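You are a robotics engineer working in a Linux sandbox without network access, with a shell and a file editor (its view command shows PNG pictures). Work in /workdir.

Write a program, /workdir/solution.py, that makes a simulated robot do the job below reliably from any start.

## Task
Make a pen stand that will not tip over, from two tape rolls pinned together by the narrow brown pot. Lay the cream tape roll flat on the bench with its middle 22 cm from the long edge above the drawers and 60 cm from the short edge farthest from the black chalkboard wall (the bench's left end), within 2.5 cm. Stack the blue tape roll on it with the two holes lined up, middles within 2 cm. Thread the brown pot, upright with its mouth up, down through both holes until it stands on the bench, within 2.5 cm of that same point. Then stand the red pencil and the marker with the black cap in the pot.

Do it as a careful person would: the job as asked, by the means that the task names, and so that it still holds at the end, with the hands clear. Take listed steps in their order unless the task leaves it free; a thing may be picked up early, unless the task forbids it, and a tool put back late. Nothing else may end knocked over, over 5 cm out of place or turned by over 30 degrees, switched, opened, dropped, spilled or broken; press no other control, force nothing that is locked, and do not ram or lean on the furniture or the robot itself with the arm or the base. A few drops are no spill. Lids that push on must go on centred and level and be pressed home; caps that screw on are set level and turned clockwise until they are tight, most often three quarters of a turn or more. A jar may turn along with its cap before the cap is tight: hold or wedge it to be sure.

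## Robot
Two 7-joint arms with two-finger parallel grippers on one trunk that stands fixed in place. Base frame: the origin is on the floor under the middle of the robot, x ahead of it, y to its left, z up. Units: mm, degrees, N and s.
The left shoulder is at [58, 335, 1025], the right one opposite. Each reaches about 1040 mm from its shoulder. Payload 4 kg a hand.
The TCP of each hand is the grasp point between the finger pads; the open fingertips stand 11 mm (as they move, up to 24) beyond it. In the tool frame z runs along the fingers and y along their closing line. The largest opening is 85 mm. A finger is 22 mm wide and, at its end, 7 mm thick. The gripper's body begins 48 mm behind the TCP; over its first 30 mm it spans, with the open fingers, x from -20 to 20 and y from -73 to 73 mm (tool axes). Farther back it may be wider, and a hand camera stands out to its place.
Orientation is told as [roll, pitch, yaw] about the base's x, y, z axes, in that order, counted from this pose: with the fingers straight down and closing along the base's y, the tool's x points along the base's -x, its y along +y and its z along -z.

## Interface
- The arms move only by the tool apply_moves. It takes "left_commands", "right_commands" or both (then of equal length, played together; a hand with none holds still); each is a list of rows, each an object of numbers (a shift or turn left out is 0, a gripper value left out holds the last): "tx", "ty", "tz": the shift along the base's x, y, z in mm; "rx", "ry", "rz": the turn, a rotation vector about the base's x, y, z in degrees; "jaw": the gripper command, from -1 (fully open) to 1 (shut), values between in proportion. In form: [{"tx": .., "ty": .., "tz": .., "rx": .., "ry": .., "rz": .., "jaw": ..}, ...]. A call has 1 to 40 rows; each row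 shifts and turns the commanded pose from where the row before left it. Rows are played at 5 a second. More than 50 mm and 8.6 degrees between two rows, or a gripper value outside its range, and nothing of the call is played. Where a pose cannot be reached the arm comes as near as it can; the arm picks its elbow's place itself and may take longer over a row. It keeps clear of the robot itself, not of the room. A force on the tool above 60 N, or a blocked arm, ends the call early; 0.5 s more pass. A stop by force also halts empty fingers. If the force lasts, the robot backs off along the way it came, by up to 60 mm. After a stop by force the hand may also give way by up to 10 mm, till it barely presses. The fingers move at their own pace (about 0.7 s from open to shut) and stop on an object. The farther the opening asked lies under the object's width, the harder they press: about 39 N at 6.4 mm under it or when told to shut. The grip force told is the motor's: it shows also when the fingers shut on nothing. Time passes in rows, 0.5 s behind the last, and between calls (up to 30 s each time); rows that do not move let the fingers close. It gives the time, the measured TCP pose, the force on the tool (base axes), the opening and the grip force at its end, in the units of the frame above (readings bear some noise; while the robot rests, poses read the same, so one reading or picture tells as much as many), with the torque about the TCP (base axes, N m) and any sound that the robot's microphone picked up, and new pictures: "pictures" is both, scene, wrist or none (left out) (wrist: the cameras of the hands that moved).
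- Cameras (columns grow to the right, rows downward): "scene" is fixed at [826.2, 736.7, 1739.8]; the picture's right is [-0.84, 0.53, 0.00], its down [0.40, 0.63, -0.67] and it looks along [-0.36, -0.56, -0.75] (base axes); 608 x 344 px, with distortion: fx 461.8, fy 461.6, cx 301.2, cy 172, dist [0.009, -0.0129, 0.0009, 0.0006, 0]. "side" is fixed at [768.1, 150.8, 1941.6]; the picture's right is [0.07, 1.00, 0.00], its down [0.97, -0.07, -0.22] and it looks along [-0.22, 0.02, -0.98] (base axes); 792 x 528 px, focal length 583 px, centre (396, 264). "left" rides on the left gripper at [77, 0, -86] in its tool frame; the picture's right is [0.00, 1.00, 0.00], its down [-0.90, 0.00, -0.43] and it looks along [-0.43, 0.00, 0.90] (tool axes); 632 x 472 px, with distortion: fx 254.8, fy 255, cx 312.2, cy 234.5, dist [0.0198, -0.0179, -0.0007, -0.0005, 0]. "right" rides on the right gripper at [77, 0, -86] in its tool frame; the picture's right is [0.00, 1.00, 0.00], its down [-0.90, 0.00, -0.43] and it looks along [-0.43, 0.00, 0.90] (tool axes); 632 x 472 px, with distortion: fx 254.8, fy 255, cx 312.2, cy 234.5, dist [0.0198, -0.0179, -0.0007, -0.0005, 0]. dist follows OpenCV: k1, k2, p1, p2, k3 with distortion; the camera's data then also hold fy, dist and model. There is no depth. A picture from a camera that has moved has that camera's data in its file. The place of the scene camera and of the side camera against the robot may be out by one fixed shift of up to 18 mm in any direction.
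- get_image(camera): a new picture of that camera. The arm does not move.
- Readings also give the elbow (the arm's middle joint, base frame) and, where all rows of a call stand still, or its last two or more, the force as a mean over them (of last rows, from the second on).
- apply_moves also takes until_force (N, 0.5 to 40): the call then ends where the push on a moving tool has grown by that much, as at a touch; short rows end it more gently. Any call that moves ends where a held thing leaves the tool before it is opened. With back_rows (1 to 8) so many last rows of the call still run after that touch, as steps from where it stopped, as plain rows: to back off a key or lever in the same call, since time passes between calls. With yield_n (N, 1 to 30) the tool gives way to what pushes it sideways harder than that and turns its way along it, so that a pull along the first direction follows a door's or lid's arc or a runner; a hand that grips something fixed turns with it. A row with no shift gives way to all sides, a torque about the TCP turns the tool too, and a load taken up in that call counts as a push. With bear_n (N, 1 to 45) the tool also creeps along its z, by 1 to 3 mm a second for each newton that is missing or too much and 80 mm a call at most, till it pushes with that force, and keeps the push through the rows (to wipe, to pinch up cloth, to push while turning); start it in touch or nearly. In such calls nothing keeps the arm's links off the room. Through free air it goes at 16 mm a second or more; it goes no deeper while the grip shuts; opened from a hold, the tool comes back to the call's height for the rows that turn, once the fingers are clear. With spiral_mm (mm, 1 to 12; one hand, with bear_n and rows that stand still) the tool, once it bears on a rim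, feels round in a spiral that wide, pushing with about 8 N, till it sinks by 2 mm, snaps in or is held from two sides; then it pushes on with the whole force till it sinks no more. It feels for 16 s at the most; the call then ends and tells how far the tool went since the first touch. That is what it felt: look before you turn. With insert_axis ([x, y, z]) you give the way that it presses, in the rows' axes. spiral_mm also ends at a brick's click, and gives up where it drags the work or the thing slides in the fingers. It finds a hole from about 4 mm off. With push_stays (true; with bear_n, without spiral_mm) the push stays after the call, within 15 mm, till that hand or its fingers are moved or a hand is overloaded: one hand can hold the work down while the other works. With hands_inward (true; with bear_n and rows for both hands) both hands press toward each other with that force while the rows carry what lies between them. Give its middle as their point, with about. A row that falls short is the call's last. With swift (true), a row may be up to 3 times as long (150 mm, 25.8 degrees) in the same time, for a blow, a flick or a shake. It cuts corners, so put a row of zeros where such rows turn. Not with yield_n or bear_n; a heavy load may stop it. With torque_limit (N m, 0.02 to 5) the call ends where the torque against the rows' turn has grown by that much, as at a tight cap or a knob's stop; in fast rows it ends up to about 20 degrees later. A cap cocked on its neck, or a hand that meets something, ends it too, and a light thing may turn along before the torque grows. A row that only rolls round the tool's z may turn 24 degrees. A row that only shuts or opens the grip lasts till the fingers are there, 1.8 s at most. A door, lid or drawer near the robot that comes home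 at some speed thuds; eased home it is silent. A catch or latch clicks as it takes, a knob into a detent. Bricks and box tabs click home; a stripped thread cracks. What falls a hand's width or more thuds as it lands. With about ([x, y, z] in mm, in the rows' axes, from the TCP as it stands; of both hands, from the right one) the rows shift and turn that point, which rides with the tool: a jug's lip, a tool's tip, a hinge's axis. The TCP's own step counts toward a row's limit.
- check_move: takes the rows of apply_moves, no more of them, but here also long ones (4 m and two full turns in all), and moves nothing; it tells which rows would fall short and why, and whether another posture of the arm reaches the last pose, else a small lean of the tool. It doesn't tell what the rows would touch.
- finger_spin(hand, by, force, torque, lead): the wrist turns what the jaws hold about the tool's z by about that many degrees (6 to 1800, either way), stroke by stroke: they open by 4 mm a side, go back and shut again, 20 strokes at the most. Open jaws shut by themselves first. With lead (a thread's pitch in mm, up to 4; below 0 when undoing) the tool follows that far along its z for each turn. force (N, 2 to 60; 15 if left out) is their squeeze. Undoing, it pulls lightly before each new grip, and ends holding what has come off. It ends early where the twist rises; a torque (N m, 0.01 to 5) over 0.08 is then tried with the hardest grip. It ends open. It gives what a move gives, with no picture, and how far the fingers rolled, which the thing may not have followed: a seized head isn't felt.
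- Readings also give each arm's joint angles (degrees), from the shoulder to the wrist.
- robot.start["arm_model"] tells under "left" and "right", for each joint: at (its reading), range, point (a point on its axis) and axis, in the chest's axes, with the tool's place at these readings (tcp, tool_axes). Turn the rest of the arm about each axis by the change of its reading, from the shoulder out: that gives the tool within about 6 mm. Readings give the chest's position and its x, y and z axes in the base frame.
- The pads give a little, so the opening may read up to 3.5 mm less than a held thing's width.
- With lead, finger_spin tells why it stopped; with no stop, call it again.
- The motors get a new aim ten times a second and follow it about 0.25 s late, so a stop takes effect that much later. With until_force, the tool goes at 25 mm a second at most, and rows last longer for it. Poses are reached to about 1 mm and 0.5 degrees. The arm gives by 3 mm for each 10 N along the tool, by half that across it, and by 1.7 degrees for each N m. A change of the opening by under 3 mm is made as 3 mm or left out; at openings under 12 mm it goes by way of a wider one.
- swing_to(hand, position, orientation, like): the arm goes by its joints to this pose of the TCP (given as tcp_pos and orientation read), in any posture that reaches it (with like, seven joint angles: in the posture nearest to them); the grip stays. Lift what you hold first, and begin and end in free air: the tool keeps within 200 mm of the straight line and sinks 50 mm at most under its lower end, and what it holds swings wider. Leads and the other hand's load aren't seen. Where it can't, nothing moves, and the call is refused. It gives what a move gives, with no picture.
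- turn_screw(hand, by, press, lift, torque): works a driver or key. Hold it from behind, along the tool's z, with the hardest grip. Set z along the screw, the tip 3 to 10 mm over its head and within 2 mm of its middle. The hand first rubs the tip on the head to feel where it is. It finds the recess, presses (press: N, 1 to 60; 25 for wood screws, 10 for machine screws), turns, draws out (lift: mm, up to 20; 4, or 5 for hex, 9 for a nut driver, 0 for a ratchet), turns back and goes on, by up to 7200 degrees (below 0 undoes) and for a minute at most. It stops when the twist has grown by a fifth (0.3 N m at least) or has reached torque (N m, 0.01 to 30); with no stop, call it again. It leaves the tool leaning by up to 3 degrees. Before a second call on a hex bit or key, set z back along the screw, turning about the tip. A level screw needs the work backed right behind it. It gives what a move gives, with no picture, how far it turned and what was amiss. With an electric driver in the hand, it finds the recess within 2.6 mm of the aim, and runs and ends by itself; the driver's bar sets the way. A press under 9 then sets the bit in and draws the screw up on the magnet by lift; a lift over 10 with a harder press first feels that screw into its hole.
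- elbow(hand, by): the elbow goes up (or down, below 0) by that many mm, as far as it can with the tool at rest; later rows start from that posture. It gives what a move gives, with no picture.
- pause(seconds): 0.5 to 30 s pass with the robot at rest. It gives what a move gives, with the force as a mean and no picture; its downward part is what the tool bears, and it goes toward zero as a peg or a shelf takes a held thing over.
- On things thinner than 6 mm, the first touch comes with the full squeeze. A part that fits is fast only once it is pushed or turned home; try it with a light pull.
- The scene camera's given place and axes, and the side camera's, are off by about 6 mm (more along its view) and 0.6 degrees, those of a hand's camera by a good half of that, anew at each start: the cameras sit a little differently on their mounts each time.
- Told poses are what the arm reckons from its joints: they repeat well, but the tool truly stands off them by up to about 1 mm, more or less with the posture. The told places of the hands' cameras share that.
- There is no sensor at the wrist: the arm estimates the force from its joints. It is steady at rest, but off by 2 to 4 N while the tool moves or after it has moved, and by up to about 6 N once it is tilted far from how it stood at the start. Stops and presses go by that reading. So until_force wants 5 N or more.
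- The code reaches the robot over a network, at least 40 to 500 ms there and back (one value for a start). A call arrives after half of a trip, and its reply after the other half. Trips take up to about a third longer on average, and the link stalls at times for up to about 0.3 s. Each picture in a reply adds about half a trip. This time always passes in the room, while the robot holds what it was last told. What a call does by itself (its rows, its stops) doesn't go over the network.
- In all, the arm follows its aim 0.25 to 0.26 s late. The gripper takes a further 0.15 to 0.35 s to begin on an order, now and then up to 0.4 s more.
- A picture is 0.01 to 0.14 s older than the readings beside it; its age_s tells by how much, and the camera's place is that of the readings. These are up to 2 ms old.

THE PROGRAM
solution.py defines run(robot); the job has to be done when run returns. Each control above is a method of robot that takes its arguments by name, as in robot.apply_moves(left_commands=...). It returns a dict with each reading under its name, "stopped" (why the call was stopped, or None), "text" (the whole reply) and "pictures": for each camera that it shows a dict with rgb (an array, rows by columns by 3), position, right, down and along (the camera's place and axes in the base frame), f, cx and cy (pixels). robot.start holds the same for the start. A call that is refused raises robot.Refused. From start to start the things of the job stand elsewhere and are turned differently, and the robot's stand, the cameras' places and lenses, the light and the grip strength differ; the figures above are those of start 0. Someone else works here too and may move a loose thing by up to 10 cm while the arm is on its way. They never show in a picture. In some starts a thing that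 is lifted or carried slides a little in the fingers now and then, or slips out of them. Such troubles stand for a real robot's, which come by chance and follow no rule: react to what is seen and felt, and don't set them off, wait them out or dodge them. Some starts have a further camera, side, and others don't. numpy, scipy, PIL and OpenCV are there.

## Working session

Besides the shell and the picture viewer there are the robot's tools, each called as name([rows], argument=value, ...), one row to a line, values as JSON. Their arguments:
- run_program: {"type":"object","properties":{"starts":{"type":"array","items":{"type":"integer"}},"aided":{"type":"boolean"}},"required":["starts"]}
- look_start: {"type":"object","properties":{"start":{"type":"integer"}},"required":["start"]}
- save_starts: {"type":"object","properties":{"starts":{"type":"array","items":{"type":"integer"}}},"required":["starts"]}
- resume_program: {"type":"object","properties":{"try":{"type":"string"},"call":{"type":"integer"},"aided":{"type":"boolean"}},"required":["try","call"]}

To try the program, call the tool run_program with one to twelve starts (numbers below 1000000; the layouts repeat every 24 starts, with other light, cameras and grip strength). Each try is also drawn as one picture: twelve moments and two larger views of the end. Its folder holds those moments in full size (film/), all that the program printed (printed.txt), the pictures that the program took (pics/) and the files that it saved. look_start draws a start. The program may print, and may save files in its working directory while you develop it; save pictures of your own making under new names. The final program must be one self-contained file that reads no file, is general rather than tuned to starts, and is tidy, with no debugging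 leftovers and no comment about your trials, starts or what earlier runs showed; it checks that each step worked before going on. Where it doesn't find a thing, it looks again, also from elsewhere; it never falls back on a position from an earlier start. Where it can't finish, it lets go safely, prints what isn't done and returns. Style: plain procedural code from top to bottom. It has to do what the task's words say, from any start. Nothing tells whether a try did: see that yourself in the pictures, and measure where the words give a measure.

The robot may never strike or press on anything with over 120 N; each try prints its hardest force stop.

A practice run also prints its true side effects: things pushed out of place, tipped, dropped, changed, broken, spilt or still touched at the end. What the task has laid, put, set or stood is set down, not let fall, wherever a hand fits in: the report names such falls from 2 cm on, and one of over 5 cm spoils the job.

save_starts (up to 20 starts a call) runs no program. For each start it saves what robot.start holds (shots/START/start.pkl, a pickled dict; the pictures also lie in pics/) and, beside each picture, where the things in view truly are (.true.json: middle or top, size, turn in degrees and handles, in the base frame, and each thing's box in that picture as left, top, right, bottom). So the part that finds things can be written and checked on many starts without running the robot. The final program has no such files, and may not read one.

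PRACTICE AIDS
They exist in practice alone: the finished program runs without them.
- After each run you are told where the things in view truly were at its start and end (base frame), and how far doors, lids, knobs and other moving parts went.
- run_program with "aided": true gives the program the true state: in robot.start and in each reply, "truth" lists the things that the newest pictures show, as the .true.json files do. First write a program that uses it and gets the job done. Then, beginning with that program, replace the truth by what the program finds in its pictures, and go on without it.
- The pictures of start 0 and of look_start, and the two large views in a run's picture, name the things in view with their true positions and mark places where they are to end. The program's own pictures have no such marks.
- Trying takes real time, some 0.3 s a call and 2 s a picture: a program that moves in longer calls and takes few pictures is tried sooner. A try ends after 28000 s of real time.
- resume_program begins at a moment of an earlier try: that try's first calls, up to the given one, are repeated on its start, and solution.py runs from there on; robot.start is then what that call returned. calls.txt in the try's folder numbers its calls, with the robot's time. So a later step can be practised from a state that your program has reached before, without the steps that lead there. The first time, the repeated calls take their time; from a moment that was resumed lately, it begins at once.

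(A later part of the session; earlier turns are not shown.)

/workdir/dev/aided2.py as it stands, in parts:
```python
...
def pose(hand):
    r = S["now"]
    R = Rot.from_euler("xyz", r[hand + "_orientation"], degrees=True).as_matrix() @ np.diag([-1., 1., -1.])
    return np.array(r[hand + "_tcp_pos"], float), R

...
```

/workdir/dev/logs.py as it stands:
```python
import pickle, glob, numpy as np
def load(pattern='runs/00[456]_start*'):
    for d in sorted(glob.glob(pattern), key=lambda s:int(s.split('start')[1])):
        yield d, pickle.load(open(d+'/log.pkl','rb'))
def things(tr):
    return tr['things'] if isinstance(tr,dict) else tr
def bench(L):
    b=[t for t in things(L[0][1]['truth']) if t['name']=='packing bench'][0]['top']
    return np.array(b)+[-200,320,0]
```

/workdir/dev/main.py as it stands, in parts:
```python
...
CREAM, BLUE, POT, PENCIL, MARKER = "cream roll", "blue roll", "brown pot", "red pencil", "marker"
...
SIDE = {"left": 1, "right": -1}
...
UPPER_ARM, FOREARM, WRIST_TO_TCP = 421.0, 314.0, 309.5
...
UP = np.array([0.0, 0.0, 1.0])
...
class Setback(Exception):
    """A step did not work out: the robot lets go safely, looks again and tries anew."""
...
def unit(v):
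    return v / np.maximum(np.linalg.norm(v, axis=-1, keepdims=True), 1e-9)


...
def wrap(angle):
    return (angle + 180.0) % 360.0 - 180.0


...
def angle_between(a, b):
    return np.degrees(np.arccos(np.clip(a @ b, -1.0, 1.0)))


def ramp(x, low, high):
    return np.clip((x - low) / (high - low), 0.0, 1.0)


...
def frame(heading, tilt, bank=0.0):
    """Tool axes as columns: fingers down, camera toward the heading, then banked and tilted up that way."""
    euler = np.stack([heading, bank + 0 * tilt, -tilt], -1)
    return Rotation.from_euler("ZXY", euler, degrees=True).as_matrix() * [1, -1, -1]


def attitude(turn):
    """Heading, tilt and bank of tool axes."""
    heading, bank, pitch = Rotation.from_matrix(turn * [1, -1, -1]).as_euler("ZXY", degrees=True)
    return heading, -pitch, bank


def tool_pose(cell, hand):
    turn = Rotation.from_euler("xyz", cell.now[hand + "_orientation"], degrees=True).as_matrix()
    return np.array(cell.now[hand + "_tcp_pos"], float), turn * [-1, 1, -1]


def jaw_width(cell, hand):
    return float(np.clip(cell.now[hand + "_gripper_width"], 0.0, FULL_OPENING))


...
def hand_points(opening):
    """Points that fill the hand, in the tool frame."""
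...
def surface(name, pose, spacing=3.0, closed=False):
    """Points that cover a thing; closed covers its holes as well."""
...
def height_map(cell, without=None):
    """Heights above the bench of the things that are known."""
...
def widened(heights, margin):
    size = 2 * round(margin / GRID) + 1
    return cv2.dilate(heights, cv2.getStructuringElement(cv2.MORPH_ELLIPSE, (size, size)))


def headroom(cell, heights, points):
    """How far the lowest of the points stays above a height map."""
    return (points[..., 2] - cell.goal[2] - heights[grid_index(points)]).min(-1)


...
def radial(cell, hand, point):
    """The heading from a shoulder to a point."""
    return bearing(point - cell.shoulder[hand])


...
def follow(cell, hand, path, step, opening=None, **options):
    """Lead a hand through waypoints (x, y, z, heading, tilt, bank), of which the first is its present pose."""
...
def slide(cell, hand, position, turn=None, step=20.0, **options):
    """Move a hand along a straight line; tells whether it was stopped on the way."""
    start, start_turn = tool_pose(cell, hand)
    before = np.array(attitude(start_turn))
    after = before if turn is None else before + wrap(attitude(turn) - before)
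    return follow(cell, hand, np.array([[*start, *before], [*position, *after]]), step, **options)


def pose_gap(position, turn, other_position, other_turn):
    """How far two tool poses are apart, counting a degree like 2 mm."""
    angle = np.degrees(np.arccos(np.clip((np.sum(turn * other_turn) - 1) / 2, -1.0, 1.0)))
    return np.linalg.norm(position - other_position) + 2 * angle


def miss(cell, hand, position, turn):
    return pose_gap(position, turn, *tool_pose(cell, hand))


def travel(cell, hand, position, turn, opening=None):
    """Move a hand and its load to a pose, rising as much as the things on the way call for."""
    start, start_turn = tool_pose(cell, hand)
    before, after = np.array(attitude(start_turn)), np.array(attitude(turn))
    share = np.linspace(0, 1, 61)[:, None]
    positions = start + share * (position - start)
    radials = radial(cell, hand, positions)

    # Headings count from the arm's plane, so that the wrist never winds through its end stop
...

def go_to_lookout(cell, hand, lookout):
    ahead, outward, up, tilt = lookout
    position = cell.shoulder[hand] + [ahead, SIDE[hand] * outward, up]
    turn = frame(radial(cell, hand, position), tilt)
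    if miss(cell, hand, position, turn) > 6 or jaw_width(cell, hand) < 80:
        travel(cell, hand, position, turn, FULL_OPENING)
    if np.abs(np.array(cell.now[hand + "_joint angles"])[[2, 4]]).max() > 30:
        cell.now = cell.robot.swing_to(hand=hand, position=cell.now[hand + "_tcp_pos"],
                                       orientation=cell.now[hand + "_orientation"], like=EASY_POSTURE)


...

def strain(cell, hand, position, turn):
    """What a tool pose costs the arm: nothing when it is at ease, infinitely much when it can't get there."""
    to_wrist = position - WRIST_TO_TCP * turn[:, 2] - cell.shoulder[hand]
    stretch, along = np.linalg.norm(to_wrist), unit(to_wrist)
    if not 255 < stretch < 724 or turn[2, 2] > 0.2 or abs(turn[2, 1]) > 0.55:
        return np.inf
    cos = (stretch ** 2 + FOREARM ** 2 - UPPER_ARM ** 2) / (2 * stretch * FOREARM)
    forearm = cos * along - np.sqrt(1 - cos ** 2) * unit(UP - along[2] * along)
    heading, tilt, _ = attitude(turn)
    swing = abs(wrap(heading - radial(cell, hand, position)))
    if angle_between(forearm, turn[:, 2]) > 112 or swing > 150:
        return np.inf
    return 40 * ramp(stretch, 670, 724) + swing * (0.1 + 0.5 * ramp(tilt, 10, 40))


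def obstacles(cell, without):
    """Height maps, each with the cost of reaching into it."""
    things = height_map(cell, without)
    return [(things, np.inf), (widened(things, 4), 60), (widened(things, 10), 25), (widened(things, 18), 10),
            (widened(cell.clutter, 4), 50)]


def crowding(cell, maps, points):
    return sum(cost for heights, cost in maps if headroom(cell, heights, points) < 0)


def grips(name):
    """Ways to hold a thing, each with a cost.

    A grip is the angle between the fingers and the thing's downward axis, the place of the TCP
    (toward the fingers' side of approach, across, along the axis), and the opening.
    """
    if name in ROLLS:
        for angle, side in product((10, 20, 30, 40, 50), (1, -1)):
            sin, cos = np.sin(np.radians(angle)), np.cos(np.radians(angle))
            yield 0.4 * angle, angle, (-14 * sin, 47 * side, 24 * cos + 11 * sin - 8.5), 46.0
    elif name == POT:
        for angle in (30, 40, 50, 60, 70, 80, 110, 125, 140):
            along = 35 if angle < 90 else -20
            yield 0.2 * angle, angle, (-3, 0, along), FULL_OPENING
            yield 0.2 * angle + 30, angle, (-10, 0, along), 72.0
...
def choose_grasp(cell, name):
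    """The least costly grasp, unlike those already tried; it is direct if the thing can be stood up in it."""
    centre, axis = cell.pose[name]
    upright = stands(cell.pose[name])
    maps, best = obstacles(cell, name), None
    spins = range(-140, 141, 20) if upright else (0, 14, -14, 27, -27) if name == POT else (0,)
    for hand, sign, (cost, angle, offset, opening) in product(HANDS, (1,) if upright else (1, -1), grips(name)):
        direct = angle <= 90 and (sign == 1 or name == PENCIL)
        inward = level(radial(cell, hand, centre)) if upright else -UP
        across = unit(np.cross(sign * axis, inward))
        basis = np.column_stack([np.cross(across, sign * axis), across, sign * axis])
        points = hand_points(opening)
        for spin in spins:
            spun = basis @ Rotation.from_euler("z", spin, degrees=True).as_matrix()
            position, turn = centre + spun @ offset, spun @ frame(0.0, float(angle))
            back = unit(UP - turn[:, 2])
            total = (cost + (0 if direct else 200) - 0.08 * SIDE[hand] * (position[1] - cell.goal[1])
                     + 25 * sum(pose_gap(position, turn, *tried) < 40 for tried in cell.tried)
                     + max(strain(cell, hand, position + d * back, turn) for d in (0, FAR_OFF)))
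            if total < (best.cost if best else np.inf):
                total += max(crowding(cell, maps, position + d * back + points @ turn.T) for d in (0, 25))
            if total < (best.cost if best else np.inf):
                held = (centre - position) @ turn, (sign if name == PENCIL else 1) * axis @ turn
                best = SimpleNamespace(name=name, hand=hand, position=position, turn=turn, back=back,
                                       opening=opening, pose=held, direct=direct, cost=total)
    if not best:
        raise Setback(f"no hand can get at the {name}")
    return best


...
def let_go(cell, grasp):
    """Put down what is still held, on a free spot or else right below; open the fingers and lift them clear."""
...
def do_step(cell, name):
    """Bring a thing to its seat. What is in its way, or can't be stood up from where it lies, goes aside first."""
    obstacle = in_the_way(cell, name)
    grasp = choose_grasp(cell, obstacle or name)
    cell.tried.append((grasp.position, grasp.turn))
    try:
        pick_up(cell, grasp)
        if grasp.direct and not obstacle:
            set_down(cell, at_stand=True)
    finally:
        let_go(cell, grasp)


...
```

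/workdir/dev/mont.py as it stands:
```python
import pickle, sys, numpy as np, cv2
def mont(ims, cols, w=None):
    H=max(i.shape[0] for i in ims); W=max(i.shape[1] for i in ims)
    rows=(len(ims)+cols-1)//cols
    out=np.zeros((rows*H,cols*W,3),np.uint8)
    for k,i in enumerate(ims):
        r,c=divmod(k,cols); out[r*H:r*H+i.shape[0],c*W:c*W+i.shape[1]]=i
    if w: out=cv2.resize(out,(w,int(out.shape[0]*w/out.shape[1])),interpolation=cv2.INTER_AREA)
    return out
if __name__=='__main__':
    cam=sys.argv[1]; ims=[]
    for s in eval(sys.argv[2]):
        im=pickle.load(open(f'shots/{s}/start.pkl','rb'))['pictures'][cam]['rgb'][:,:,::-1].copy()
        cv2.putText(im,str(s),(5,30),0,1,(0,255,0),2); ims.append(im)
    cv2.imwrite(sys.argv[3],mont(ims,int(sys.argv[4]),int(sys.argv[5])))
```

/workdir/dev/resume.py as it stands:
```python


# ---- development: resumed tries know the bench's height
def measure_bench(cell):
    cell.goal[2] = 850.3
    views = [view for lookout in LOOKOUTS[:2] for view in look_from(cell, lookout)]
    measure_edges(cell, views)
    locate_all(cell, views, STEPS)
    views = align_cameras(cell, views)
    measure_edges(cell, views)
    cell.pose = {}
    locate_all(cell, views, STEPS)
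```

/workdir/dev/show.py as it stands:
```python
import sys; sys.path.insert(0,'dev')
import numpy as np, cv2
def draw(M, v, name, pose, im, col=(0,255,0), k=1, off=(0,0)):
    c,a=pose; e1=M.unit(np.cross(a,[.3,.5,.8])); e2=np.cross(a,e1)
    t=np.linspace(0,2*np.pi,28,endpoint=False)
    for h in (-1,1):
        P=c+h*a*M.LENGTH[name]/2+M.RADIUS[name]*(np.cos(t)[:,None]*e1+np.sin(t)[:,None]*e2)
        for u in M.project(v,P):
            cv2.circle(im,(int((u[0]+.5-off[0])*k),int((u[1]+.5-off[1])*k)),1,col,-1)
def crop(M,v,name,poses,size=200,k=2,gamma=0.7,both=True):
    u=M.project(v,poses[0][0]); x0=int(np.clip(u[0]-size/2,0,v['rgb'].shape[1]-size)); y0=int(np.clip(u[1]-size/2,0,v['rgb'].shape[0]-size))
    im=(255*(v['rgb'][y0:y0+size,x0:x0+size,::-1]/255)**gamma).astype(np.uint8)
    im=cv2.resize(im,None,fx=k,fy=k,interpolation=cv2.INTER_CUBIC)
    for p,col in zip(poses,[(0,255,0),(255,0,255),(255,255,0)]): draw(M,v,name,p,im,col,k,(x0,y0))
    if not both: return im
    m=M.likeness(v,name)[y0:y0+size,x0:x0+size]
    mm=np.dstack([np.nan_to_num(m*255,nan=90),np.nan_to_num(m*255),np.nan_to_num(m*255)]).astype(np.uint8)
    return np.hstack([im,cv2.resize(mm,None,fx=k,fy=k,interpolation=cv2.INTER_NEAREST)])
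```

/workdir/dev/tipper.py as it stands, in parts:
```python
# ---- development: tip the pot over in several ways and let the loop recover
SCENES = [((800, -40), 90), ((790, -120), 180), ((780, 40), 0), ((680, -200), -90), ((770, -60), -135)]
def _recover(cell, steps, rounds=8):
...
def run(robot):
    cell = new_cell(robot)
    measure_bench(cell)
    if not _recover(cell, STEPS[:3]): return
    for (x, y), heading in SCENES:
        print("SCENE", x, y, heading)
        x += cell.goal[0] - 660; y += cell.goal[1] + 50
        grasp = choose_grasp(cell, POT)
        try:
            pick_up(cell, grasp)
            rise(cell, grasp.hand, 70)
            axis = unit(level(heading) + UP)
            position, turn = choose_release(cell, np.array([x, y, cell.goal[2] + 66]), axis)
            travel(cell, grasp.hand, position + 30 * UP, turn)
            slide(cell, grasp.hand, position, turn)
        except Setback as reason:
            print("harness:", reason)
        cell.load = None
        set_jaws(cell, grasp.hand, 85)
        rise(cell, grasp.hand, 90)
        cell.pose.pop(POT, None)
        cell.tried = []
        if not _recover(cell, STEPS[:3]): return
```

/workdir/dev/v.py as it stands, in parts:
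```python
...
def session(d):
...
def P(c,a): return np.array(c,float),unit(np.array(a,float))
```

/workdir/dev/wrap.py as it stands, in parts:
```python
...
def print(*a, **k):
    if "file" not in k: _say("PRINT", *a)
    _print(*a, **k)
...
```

```bash
cd /workdir && grep -v "locate \(blue\|red\|marker\)" runs/018_start12/dbg.txt | cut -c1-190; python - <<'E'
import pickle
L=pickle.load(open('runs/018_start12/log.pkl','rb'))
for k,(t,r) in enumerate(L):
    if k>180 and 'left_tcp_pos' in r and 'pick_up' in t: print(k,t[-50:],r.get('left_gripper_width'),r.get('left_tcp_pos'),r['left_orientation'],r['left_joint angles'],r.get('stopped'), r['text'][:200])
E
```

```text
9 goal [658.0 -46.1 850.3] [180.0, 89.5] {'left': '[-0.4 -2.4 1.8]', 'right': '[1.2 -3.6 -3.6]'}
9 locate brown pot 0.59 [847.8 -46.6 900.3] [0.00 0.00 1.00] err [0.8 -0.6 0.3] truetilt 0
9 goal [660.0 -46.1 850.3] [180.0, 90.0] {'left': '[-0.4 -2.4 1.8]', 'right': '[1.2 -3.6 -3.6]'}
9 locate brown pot 0.68 [846.5 -45.5 900.3] [0.00 0.00 1.00] err [-0.5 0.5 0.3] truetilt 0
13 locate brown pot 0.65 [845.8 -45.7 900.3] [0.00 0.00 1.00] err [-1.2 0.3 0.3] truetilt 0
13 GRASP brown pot right [843.0 -46.8 935.3] [20 40 -0] direct True cost 8
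15     keep_aim brown pot 0.73 [846.5 -46.2 900.3] [0.00 0.00 1.00] moved [0.7 -0.4 0.0] 0.0 err [-0.5 -0.2 0.3] truetilt 0
17     keep_aim brown pot 0.62 [848.3 -45.9 900.3] [0.00 0.00 1.00] moved [1.8 0.2 0.0] 0.0 err [1.3 0.1 0.3] truetilt 0
20     keep_aim brown pot 0.67 [847.8 -45.7 900.3] [0.00 0.00 1.00] moved [-0.5 0.2 0.0] 0.0 err [0.8 0.3 0.3] truetilt 0
24 PRINT Setback: the brown pot is not between the fingers
27 locate brown pot 0.67 [772.2 -51.2 900.3] [0.00 0.00 1.00] err [0.2 -0.2 0.3] truetilt 0
27 GRASP brown pot right [769.4 -52.3 935.3] [22 30 0] direct True cost 6
29     keep_aim brown pot 0.71 [772.6 -50.9 900.3] [0.00 0.00 1.00] moved [0.4 0.3 0.0] 0.0 err [0.6 0.1 0.3] truetilt 0
31     keep_aim brown pot 0.72 [772.6 -50.3 900.3] [0.00 0.00 1.00] moved [-0.1 0.6 0.0] 0.0 err [0.6 0.7 0.3] truetilt 0
34     keep_aim brown pot 0.67 [773.2 -49.8 900.3] [0.00 0.00 1.00] moved [0.7 0.5 0.0] 0.0 err [1.2 1.2 0.3] truetilt 0
39     measure_load brown pot 0.74 [662.7 -52.4 965.7] [-0.00 0.00 1.00] moved [-0.3 -1.0 -2.2] 0.4 err [-0.3 -0.4 -2.3] truetilt 0
39     measure_stand blue roll 0.87 [662.4 -50.3 887.8] [0.00 0.00 1.00] moved [-0.4 0.9 0.0] 0.0 err [-0.6 1.7 0.8] truetilt 0
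42     touch -2.3 [22 30 0] [24 35 -2 86 7 29 -9]
48 locate brown pot 0.49 [662.9 -50.8 900.3] [0.00 0.00 1.00] err [-0.1 -0.8 0.3] truetilt 0
48 PRINT RECOVERED
48 PRINT SCENE 800 -40 90
48 GRASP brown pot right [660.1 -52.0 935.3] [25 30 0] direct True cost 6
50     keep_aim brown pot 0.75 [663.4 -50.4 900.3] [0.00 0.00 1.00] moved [0.5 0.3 0.0] 0.0 err [0.4 -0.4 0.3] truetilt 0
52     keep_aim brown pot 0.79 [664.6 -49.8 900.3] [0.00 0.00 1.00] moved [1.2 0.6 0.0] 0.0 err [1.6 0.2 0.3] truetilt 0
55     keep_aim brown pot 0.76 [666.7 -49.7 900.3] [0.00 0.00 1.00] moved [2.1 0.1 0.0] 0.0 err [3.7 0.3 0.3] truetilt 0
57 PRINT harness: the hand has no room to put the brown pot down
62 locate brown pot 0.36 [643.4 -11.9 900.3] [0.00 0.00 1.00] err [-8.6 12.1 -4.7] truetilt 30
62 GRASP brown pot left [640.8 -10.4 935.3] [-31 30 0] direct True cost 3
64     keep_aim brown pot 0.48 [645.0 -6.1 900.3] [0.00 0.00 1.00] moved [1.6 5.8 0.0] 0.0 err [-7.0 17.9 -4.7] truetilt 30
66     keep_aim brown pot 0.47 [645.8 -5.8 900.3] [0.00 0.00 1.00] moved [0.8 0.3 0.0] 0.0 err [-6.2 18.2 -4.7] truetilt 30
69     keep_aim brown pot 0.34 [649.8 -12.6 900.3] [0.00 0.00 1.00] moved [4.0 -6.8 0.0] 0.0 err [-2.2 11.4 -4.7] truetilt 30
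71 PRINT Setback: the brown pot has moved
74 locate brown pot 0.35 [643.4 -9.6 900.3] [0.00 0.00 1.00] err [-8.6 14.4 -4.7] truetilt 30
74 GRASP brown pot left [640.9 -8.0 935.3] [-30 50 0] direct True cost 7
77     keep_aim brown pot 0.36 [640.8 -6.6 900.3] [0.00 0.00 1.00] moved [-2.6 2.9 0.0] 0.0 err [-11.2 17.4 -4.7] truetilt 30
79     keep_aim brown pot 0.47 [642.9 -4.4 900.3] [0.00 0.00 1.00] moved [2.1 2.2 0.0] 0.0 err [-9.1 19.6 -4.7] truetilt 30
82     keep_aim brown pot 0.48 [644.2 -6.2 900.3] [0.00 0.00 1.00] moved [1.3 -1.8 0.0] 0.0 err [-7.8 17.8 -4.7] truetilt 30
85 PRINT Setback: the brown pot is not between the fingers
88 locate brown pot 0.63 [653.8 -23.5 899.9] [-0.25 0.25 0.93] err [-0.2 3.5 -5.1] truetilt 26
88 GRASP brown pot left [642.5 -13.3 931.6] [-31 70 -5] direct True cost 8
90     keep_aim brown pot 0.55 [652.2 -22.7 899.9] [-0.27 0.23 0.93] moved [-1.5 0.8 0.0] 1.5 err [-1.8 4.3 -5.1] truetilt 26
92     keep_aim brown pot 0.69 [654.4 -21.8 899.9] [-0.29 0.21 0.93] moved [2.1 0.8 0.0] 1.3 err [0.4 5.2 -5.1] truetilt 26
95     keep_aim brown pot 0.71 [656.8 -22.7 899.9] [-0.28 0.22 0.93] moved [2.4 -0.9 0.0] 0.1 err [2.8 4.3 -5.1] truetilt 26
99     measure_load brown pot 0.81 [556.0 211.2 929.8] [0.12 -0.06 0.99] moved [-4.2 2.8 6.2] 8.0 err [-8.0 6.2 1.8] truetilt 2
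102     measure_load brown pot 0.76 [560.9 208.7 926.6] [0.00 -0.01 1.00] moved [1.3 0.0 0.6] 0.7 err [-8.1 6.7 2.6] truetilt 10
105     touch 5.4 [-29 58 0] [-38 38 -50 138 6 -35 31]
111 locate brown pot 0.60 [576.2 195.1 900.3] [0.00 0.00 1.00] err [-0.8 1.1 0.3] truetilt 0
111 GRASP blue roll right [661.7 -75.6 904.8] [7 10 0] direct True cost 3
113     keep_aim blue roll 0.85 [659.1 -28.7 887.8] [0.00 0.00 1.00] moved [0.7 -0.1 0.0] 0.0 err [0.1 0.3 0.8] truetilt 0
115     keep_aim blue roll 0.84 [658.4 -30.2 887.8] [0.00 0.00 1.00] moved [-0.7 -1.5 0.0] 0.0 err [-0.6 -1.2 0.8] truetilt 0
118     keep_aim blue roll 0.83 [659.5 -28.4 887.8] [0.00 0.00 1.00] moved [1.1 1.8 0.0] 0.0 err [0.5 0.6 0.8] truetilt 0
122     measure_load blue roll 0.94 [578.0 -300.0 889.1] [-0.02 -0.02 1.00] moved [1.6 0.6 0.9] 1.4 err [1.0 2.0 0.1] truetilt 1
125     touch 0.1 [7 9 -0] [-5 32 -4 96 2 43 8]
130 locate cream roll 0.58 [661.4 -40.4 862.8] [0.00 0.00 1.00] err [0.4 0.6 0.8] truetilt 0
130 locate brown pot 0.59 [576.8 194.4 900.3] [0.00 0.00 1.00] err [-0.2 0.4 0.3] truetilt 0
130 GRASP blue roll right [576.1 -348.5 879.8] [4 10 0] direct True cost -20
132     keep_aim blue roll 0.85 [575.1 -301.0 862.8] [0.00 0.00 1.00] moved [-0.4 0.4 0.0] 0.0 err [0.1 1.0 0.8] truetilt 0
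134     keep_aim blue roll 0.84 [574.6 -301.3 862.8] [0.00 0.00 1.00] moved [-0.5 -0.3 0.0] 0.0 err [-0.4 0.7 0.8] truetilt 0
137     keep_aim blue roll 0.82 [576.5 -300.5 862.8] [0.00 0.00 1.00] moved [1.8 0.9 0.0] 0.0 err [1.5 1.5 0.8] truetilt 0
142     measure_load blue roll 0.94 [662.1 -41.0 908.3] [-0.04 -0.01 1.00] moved [0.3 -0.1 0.4] 2.1 err [0.1 1.0 -0.7] truetilt 3
142     measure_stand cream roll 0.17 [660.0 -51.4 862.8] [0.00 0.00 1.00] moved [-1.4 -11.0 0.0] 0.0 err [-1.0 -10.4 0.8] truetilt 0
145     touch -0.3 [4 8 -0] [23 48 0 60 3 65 -21]
151 locate brown pot 0.58 [576.9 194.0 900.3] [0.00 0.00 1.00] err [-0.1 0.0 0.3] truetilt 0
151 GRASP brown pot left [574.0 194.8 935.3] [-15 30 -0] direct True cost -13
153     keep_aim brown pot 0.66 [575.7 194.7 900.3] [0.00 0.00 1.00] moved [-1.2 0.6 0.0] 0.0 err [-1.3 0.7 0.3] truetilt 0
155     keep_aim brown pot 0.72 [575.6 194.5 900.3] [0.00 0.00 1.00] moved [-0.0 -0.2 0.0] 0.0 err [-1.4 0.5 0.3] truetilt 0
158     keep_aim brown pot 0.70 [575.3 194.2 900.3] [0.00 0.00 1.00] moved [-0.3 -0.3 0.0] 0.0 err [-1.7 0.2 0.3] truetilt 0
163     measure_load brown pot 0.69 [662.5 -41.4 963.3] [-0.01 0.02 1.00] moved [1.2 -0.3 -4.9] 1.2 err [0.5 1.6 -3.7] truetilt 1
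163     measure_stand blue roll 0.74 [663.7 -40.1 887.8] [0.00 0.00 1.00] moved [2.6 1.1 0.0] 0.0 err [1.7 0.9 0.8] truetilt 0
166     touch -3.3 [-15 29 1] [38 41 4 74 13 38 -29]
172 locate brown pot 0.52 [659.4 -41.3 900.3] [0.00 0.00 1.00] err [-0.6 0.7 0.3] truetilt 0
172 PRINT RECOVERED
172 PRINT SCENE 790 -120 180
172 GRASP brown pot right [656.7 -42.7 935.3] [26 30 0] direct True cost 6
174     keep_aim brown pot 0.75 [660.6 -41.4 900.3] [0.00 0.00 1.00] moved [1.2 -0.0 0.0] 0.0 err [0.6 0.6 0.3] truetilt 0
176     keep_aim brown pot 0.77 [660.6 -41.4 900.3] [0.00 0.00 1.00] moved [0.1 -0.0 0.0] 0.0 err [0.6 0.6 0.3] truetilt 0
179     keep_aim brown pot 0.75 [663.4 -41.0 900.3] [0.00 0.00 1.00] moved [2.8 0.4 0.0] 0.0 err [3.4 1.0 0.3] truetilt 0
188 locate brown pot 0.48 [740.8 -152.9 877.9] [-1.00 -0.05 -0.00] err [-2.2 0.1 -1.1] truetilt 88
188 GRASP brown pot left [706.0 -157.0 887.7] [-177 -50 -14] direct True cost 77
191 PRINT Setback: the left hand did not get where it should
194 locate brown pot 0.62 [742.9 -152.7 877.9] [-1.00 -0.02 0.00] err [-0.1 0.3 -1.1] truetilt 88
194 GRASP brown pot left [708.0 -155.7 887.7] [-179 -50 -14] direct True cost 97
197 PRINT Setback: the left hand did not get where it should
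200 locate brown pot 0.63 [743.0 -153.0 877.9] [-1.00 -0.02 0.00] err [0.0 0.0 -1.1] truetilt 88
200 GRASP brown pot left [708.0 -153.6 880.9] [-179 -30 0] direct True cost 104
203 PRINT Setback: the left hand did not get where it should
206 locate brown pot 0.64 [743.0 -152.8 877.9] [-1.00 -0.01 0.00] err [0.0 0.2 -1.1] truetilt 88
206 GRASP brown pot left [708.1 -155.7 887.7] [-179 -50 -14] direct True cost 122
209 PRINT Setback: the left hand did not get where it should
212 locate brown pot 0.62 [743.2 -153.2 877.9] [-1.00 -0.01 0.00] err [0.2 -0.2 -1.1] truetilt 88
212 GRASP brown pot left [708.2 -153.6 880.9] [-179 -30 0] direct True cost 128
215 PRINT Setback: the left hand did not get where it should
218 locate brown pot 0.62 [743.1 -152.8 877.9] [-1.00 -0.01 0.00] err [0.1 0.2 -1.1] truetilt 88
218 GRASP brown pot left [708.1 -155.7 887.7] [-179 -50 -14] direct True cost 146
221 PRINT Setback: the left hand did not get where it should
224 locate brown pot 0.62 [742.9 -152.9 877.9] [-1.00 -0.02 0.00] err [-0.1 0.1 -1.1] truetilt 88
224 GRASP brown pot left [708.0 -153.5 880.9] [-179 -30 0] direct True cost 154
227 PRINT Setback: the left hand did not get where it should
230 locate brown pot 0.63 [743.2 -152.9 877.9] [-1.00 -0.01 0.00] err [0.2 0.1 -1.1] truetilt 88
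230 GRASP brown pot left [708.2 -155.7 887.7] [-179 -50 -14] direct True cost 171
233 PRINT Setback: the left hand did not get where it should
233 PRINT GAVE UP
189 run/_recover/do_step/pick_up/travel/follow/play 84.8 [580.3, 60.1, 1077.1] [8.4, 0.2, 64.8] [26.9, 52.7, -1.0, 18.2, 0.3, 117.5, 87.7] None time: 396.7
left_tcp_pos: [580.3, 60.1, 1077.1]
left_orientation: [8.4, 0.2, 64.8]
left_force: [-1.6, -1.1, 0.5]
left_ft_torque: [0.19, 0.02, 0.03]
left_gripper_width: 84.8
left_finger_force: 0.1
left
195 run/_recover/do_step/pick_up/travel/follow/play 84.8 [581.0, 61.9, 1077.7] [8.4, 0.0, 64.1] [26.8, 52.7, -0.9, 18.1, 0.5, 117.7, 88.6] None time: 411.2
left_tcp_pos: [581.0, 61.9, 1077.7]
left_orientation: [8.4, 0.0, 64.1]
left_force: [-1.6, -0.8, -0.3]
left_ft_torque: [0.1, -0.11, 0.14]
left_gripper_width: 84.8
left_finger_force: 0.0
lef
201 run/_recover/do_step/pick_up/travel/follow/play 84.8 [622.8, -9.6, 1047.0] [-0.3, 0.0, 33.8] [30.8, 62.5, -6.1, 1.9, 5.8, 115.4, 115.1] None time: 426.5
left_tcp_pos: [622.8, -9.6, 1047.0]
left_orientation: [-0.3, 0.0, 33.8]
left_force: [-1.5, 1.7, 0.3]
left_ft_torque: [-0.32, -0.09, 0.06]
left_gripper_width: 84.8
left_finger_force: 0.0
le
207 run/_recover/do_step/pick_up/travel/follow/play 84.8 [580.6, 62.3, 1078.1] [8.4, -0.2, 63.7] [27.0, 52.5, -0.9, 18.4, 0.8, 117.5, 89.0] None time: 446.5
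left_tcp_pos: [580.6, 62.3, 1078.1]
left_orientation: [8.4, -0.2, 63.7]
left_force: [-1.7, -0.4, -0.8]
left_ft_torque: [0.15, 0.02, 0.2]
left_gripper_width: 84.8
left_finger_force: 0.1
lef
213 run/_recover/do_step/pick_up/travel/follow/play 84.8 [623.9, -10.8, 1045.6] [-0.4, -0.5, 32.7] [31.0, 61.8, -5.9, 3.7, 6.0, 114.0, 116.0] None time: 461.9
left_tcp_pos: [623.9, -10.8, 1045.6]
left_orientation: [-0.4, -0.5, 32.7]
left_force: [-1.3, 0.6, -0.9]
left_ft_torque: [-0.07, -0.02, -0.25]
left_gripper_width: 84.8
left_finger_force: 0.
219 run/_recover/do_step/pick_up/travel/follow/play 84.8 [581.9, 62.1, 1077.9] [8.4, -0.2, 64.2] [27.0, 52.9, 0.0, 17.5, 0.0, 118.0, 88.8] None time: 482.9
left_tcp_pos: [581.9, 62.1, 1077.9]
left_orientation: [8.4, -0.2, 64.2]
left_force: [-2.6, 0.3, -0.8]
left_ft_torque: [0.15, -0.19, 0.16]
left_gripper_width: 84.8
left_finger_force: 0.2
le
225 run/_recover/do_step/pick_up/travel/follow/play 84.8 [622.4, -9.1, 1047.4] [-0.1, -0.2, 34.0] [30.9, 61.9, -5.6, 3.0, 5.7, 114.8, 114.8] None time: 499.1
left_tcp_pos: [622.4, -9.1, 1047.4]
left_orientation: [-0.1, -0.2, 34.0]
left_force: [-2.5, 0.2, 0.2]
left_ft_torque: [0.01, -0.25, -0.18]
left_gripper_width: 84.8
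left_finger_force: 0.1
l
231 run/_recover/do_step/pick_up/travel/follow/play 84.8 [581.2, 61.8, 1078.0] [8.3, 0.3, 63.6] [26.7, 52.5, -1.4, 18.3, 0.7, 117.5, 89.1] None time: 519.0
left_tcp_pos: [581.2, 61.8, 1078.0]
left_orientation: [8.3, 0.3, 63.6]
left_force: [-2.9, 0.0, 1.0]
left_ft_torque: [0.19, -0.31, -0.03]
left_gripper_width: 84.8
left_finger_force: 0.1
lef
```

View /workdir/runs/018_start12/film.png

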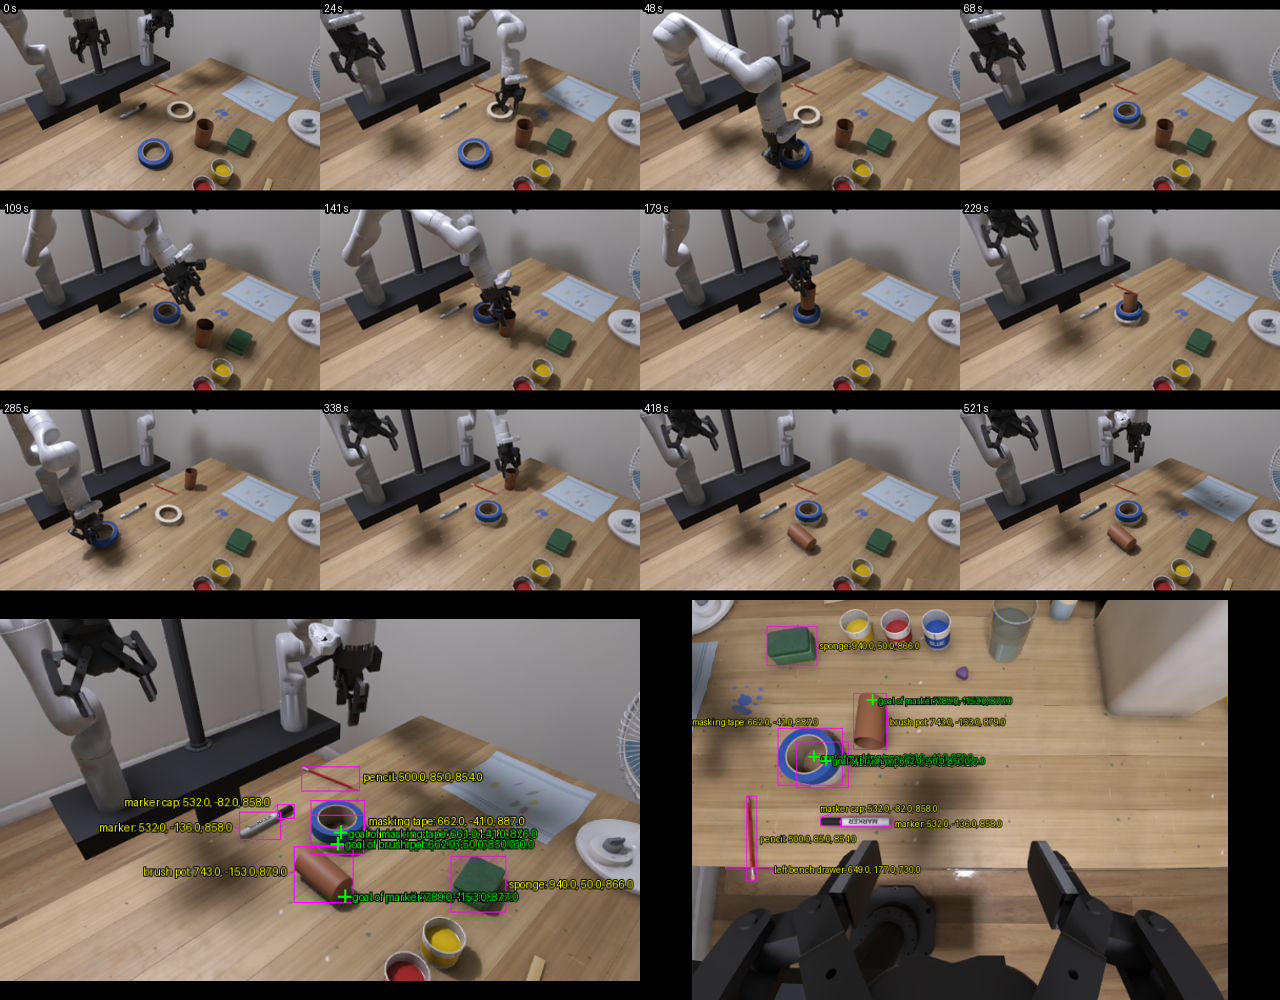

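```bash
cd /workdir && python - <<'E'
s=open('dev/main.py').read()
def rep(a,b):
    global s
    assert s.count(a)==1,a
    s=s.replace(a,b)
a=s.index('def travel(cell'); b=s.index('def go_to_lookout')
new='''def strain(cell, hand, position, turn):
    """What a tool pose costs the arm: nothing when it is at ease, infinitely much when it can't get there."""
    to_wrist = position - WRIST_TO_TCP * turn[:, 2] - cell.shoulder[hand]
    stretch, along = np.linalg.norm(to_wrist), unit(to_wrist)
    if not 255 < stretch < 724 or turn[2, 2] > 0.2 or abs(turn[2, 1]) > 0.55:
        return np.inf
    cos = (stretch ** 2 + FOREARM ** 2 - UPPER_ARM ** 2) / (2 * stretch * FOREARM)
    forearm = cos * along - np.sqrt(1 - cos ** 2) * unit(UP - along[2] * along)
    heading, tilt, _ = attitude(turn)
    swing = abs(wrap(heading - radial(cell, hand, position)))
    if angle_between(forearm, turn[:, 2]) > 112 or swing > 150:
        return np.inf
    return 40 * ramp(stretch, 670, 724) + swing * (0.1 + 0.5 * ramp(tilt, 10, 40))


def route(cell, hand, position, turn, opening, detour):
    """Waypoints that lead a hand and its load over the things on the way, bowed toward the shoulder by a detour."""
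    start, start_turn = tool_pose(cell, hand)
    before, after = np.array(attitude(start_turn)), np.array(attitude(turn))
    share = np.linspace(0, 1, 61)[:, None]
    positions = start + share * (position - start)
    positions -= detour * np.sin(np.pi * share) * unit((positions - cell.shoulder[hand]) * [1, 1, 0])
    radials = radial(cell, hand, positions)

    # Headings count from the arm's plane, so that the wrist never winds through its end stop
    wound = -SIDE[hand] * cell.now[hand + "_joint angles"][6]
    wound = wound if abs(wound) > 100 else 0.0
    before[0], after[0] = wound + wrap(before[0] - radials[0] - wound), wrap(after[0] - radials[-1])
    # The hand swings out of that plane while it points down the most, far from where the wrist is straight
    first = np.clip(before[1] / (before[1] - after[1] + 1e-6), 0.01, 0.99)
    tilting = first * ramp(share, 0, 0.6 * first) + (1 - first) * ramp(share, 0.4 + 0.6 * first, 1)
    swinging = ramp(share, 0.4 * first, 0.6 + 0.4 * first)
    attitudes = before + np.hstack([swinging, tilting, swinging]) * (after - before) + radials[:, None] * [1, 0, 0]

    load = cell.load if cell.load and cell.load.hand == hand else None
    points = hand_points(max(jaw_width(cell, hand), opening or 0))
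    if load:
        points = np.vstack([points, surface(load.name, load.pose, 6.0)])
    heights = widened(np.maximum(height_map(cell, load and load.name), np.minimum(cell.clutter, 45)), 16)
    swept = positions[:, None] + points @ frame(*attitudes.T).transpose(0, 2, 1)
    needed = np.maximum(0, 15 - headroom(cell, heights, swept))
    lift = (needed - 400 * np.abs(share - share.T)).max(1)
    path = np.hstack([positions, attitudes])
    return np.vstack([path[0], path + lift[:, None] * [0, 0, 1, 0, 0, 0], path[-1]])


def travel(cell, hand, position, turn, opening=None):
    """Move a hand to a pose by the straightest route that stays within the arm's reach."""
    path = min((route(cell, hand, position, turn, opening, detour) for detour in (0, 70, 140, 210)),
               key=lambda way: sum(np.isinf(strain(cell, hand, row[:3], frame(*row[3:]))) for row in way[4:-4:2]))
    if follow(cell, hand, path, 25.0 if cell.load else 40.0, opening):
        raise Setback(f"the {hand} arm was stopped on its way")
    if 3 < miss(cell, hand, position, turn) < 40:
        slide(cell, hand, position, turn)
    if miss(cell, hand, position, turn) > 12:
        raise Setback(f"the {hand} hand did not get where it should")


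'''
s=s[:a]+new+s[b:]
a=s.rindex('def strain(cell'); b=s.index('def obstacles')
s=s[:a]+s[b:]
rep('''def pose_gap(position, turn, other_position, other_turn):
    """How far two tool poses are apart, counting a degree like 2 mm."""
    angle = np.degrees(np.arccos(np.clip((np.sum(turn * other_turn) - 1) / 2, -1.0, 1.0)))
    return np.linalg.norm(position - other_position) + 2 * angle


def miss(cell, hand, position, turn):
    return pose_gap(position, turn, *tool_pose(cell, hand))
''','''def miss(cell, hand, position, turn):
    """How far a hand is off a pose, counting a degree like 2 mm."""
    at, axes = tool_pose(cell, hand)
    return np.linalg.norm(at - position) + 2 * turn_between(axes, turn)
''')
rep('''def ramp(x, low''','''def turn_between(a, b):
    """The angle between two sets of axes."""
    return np.degrees(np.arccos(np.clip((np.sum(a * b) - 1) / 2, -1.0, 1.0)))


def ramp(x, low''')
rep('''                     + 25 * sum(pose_gap(position, turn, *tried) < 40 for tried in cell.tried)
''','''                     + sum(10 + 40 * ramp(turn_between(turn, t), 60, 0) for h, t in failed if h == hand)
''')
rep('''    maps, best = obstacles(cell, name), None
''','''    maps, best = obstacles(cell, name), None
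    failed = [(hand, turn) for place, hand, turn in cell.tried if np.linalg.norm(place - centre) < 25]
''')
rep('''    cell.tried.append((grasp.position, grasp.turn))
''','''    cell.tried.append((cell.pose[grasp.name][0], grasp.hand, grasp.turn))
''')
rep("unlike those already tried;","unlike those that failed at this place;")
open('dev/main.py','w').write(s)
E
cat > dev/t10.py <<'E'
from v import *
import time
L,cell,view=session('runs/018_start12')
cell.now=L[186][1] if 'left_tcp_pos' in L[186][1] else L[186][1]['readings']
print(cell.now['left_tcp_pos'])
cell.pose={BLUE:P([662,-41,887],UP),POT:P([743,-153,878],[-1,0,0])}
for hand,pos,att in (('left',[706,-157,887.7],(-177,-50,-14)),('left',[708,-153,881],(-179,-30,0)),('left',[827.5,61.9,880.9],(99,-40,-14))):
    turn=frame(*map(float,att)); p=np.array(pos)+110*unit(UP-turn[:,2])
    for det in (0,70,140,210):
        t=time.time(); way=route(cell,hand,p,turn,85,det)
        print(att,det,''.join('X' if np.isinf(strain(cell,hand,r[:3],frame(*r[3:]))) else '.' for r in way), round(time.time()-t,2))
E
python dev/t10.py
```

```text
[487.8, 335.4, 1190.3]
(-177, -50, -14) 0 ..............................XXXXXXXXXXXXXXXXXXXXX............ 0.02
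(-177, -50, -14) 70 ............................................................... 0.02
(-177, -50, -14) 140 ............................................................... 0.02
(-177, -50, -14) 210 ............................................................... 0.02
(-179, -30, 0) 0 ........................................XXXXXXXXXXXXXXXX....... 0.02
(-179, -30, 0) 70 ............................................................... 0.03
(-179, -30, 0) 140 ............................................................... 0.02
(-179, -30, 0) 210 ............................................................... 0.02
(99, -40, -14) 0 ............................................................... 0.02
(99, -40, -14) 70 ............................................................... 0.02
(99, -40, -14) 140 ............................................................... 0.02
(99, -40, -14) 210 ............................................................... 0.02
```

```bash
cd /workdir && python - <<'E'
s=open('dev/tipper.py').read()
s=s.replace("[((800, -40), 90), ((790, -120), 180), ((780, 40), 0), ((680, -200), -90), ((770, -60), -135)]","[((790, -120), 180), ((760, -130), 90), ((740, -130), 0), ((680, -200), -90), ((790, -60), -135)]")
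s=s.replace('''            print("harness:", reason)
''','''            print("harness:", reason)
            let_go(cell, grasp)
''')
open('dev/tipper.py','w').write(s)
E
cat dev/main.py dev/resume.py dev/tipper.py dev/wrap.py > solution.py; grep -n "GRASP brown" runs/014_start25/dbg.txt; grep -n "^6[0-9] " runs/014_start25/calls.txt | head -3
```

```text
41:60 GRASP brown pot right [725.5 -5.4 935.0] [26 30 0] direct True cost 5
60:60 119.5 s get_image
61:61 124.1 s apply_moves
62:62 124.2 s get_image
```

resume_program(try="014_start25", call=60, aided=true)

```text
start 25: the program ran to its end; ended at 678 s after 348 calls; force stops 0; side effects: none; picture: runs/019_start25/film.png
truly, at the start (base frame, mm): masking tape middle [540.0, 76.0, 862.0], turned -87.0 degrees; packing bench top [812.0, -320.0, 850.0], turned -90.0 degrees; masking tape middle [676.0, -197.0, 862.0], turned -74.0 degrees; brush pot middle [727.0, -3.0, 900.0], turned -54.0 degrees; pencil middle [427.0, 190.0, 854.0], turned 63.0 degrees; brush pot top [727.0, -3.0, 854.0], turned -54.0 degrees; marker middle [482.0, -86.0, 858.0], turned -90.0 degrees; marker cap middle [482.0, -32.0, 858.0], turned -90.0 degrees; middle bench drawer middle [599.0, -320.0, 730.0], slid to 0.0 (shut 0.0, open 360.0); left bench drawer middle [599.0, 227.0, 730.0], slid to 0.0 (shut 0.0, open 360.0)
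truly, at the end (base frame, mm): masking tape middle [612.0, 2.0, 862.0], turned -86.0 degrees; packing bench top [812.0, -320.0, 850.0], turned -90.0 degrees; masking tape middle [614.0, 1.0, 887.0], turned -80.0 degrees; brush pot middle [613.0, 4.0, 900.0], turned -80.0 degrees; pencil middle [427.0, 190.0, 854.0], turned 63.0 degrees; brush pot top [613.0, 4.0, 854.0], turned -80.0 degrees; marker middle [469.0, -92.0, 858.0], turned -67.0 degrees; marker cap middle [450.0, -42.0, 858.0], turned -69.0 degrees
truly, parts that move: middle bench drawer slides from 0 (shut) to 360 (open) mm: 0 at the start, 0 to 0 on the way, 0 at the end; left bench drawer slides from 0 (shut) to 360 (open) mm: 0 at the start, 0 to 0 on the way, 0 at the end; desk fan speed dial turns from 0 (shut) to 120 (open) degrees: 0 at the start, 0 to 0 on the way, 0 at the end
RECOVERED
SCENE 790 -120 180
Setback: the blue roll is not where it was
RECOVERED
SCENE 760 -130 90
Setback: the brown pot has moved
RECOVERED
SCENE 740 -130 0
harness: the hand has no room to put the brown pot down
RECOVERED
SCENE 680 -200 -90
harness: the hand has no room to put the brown pot down
RECOVERED
SCENE 790 -60 -135
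Setback: the hand has no room to put the brown pot down
RECOVERED
```

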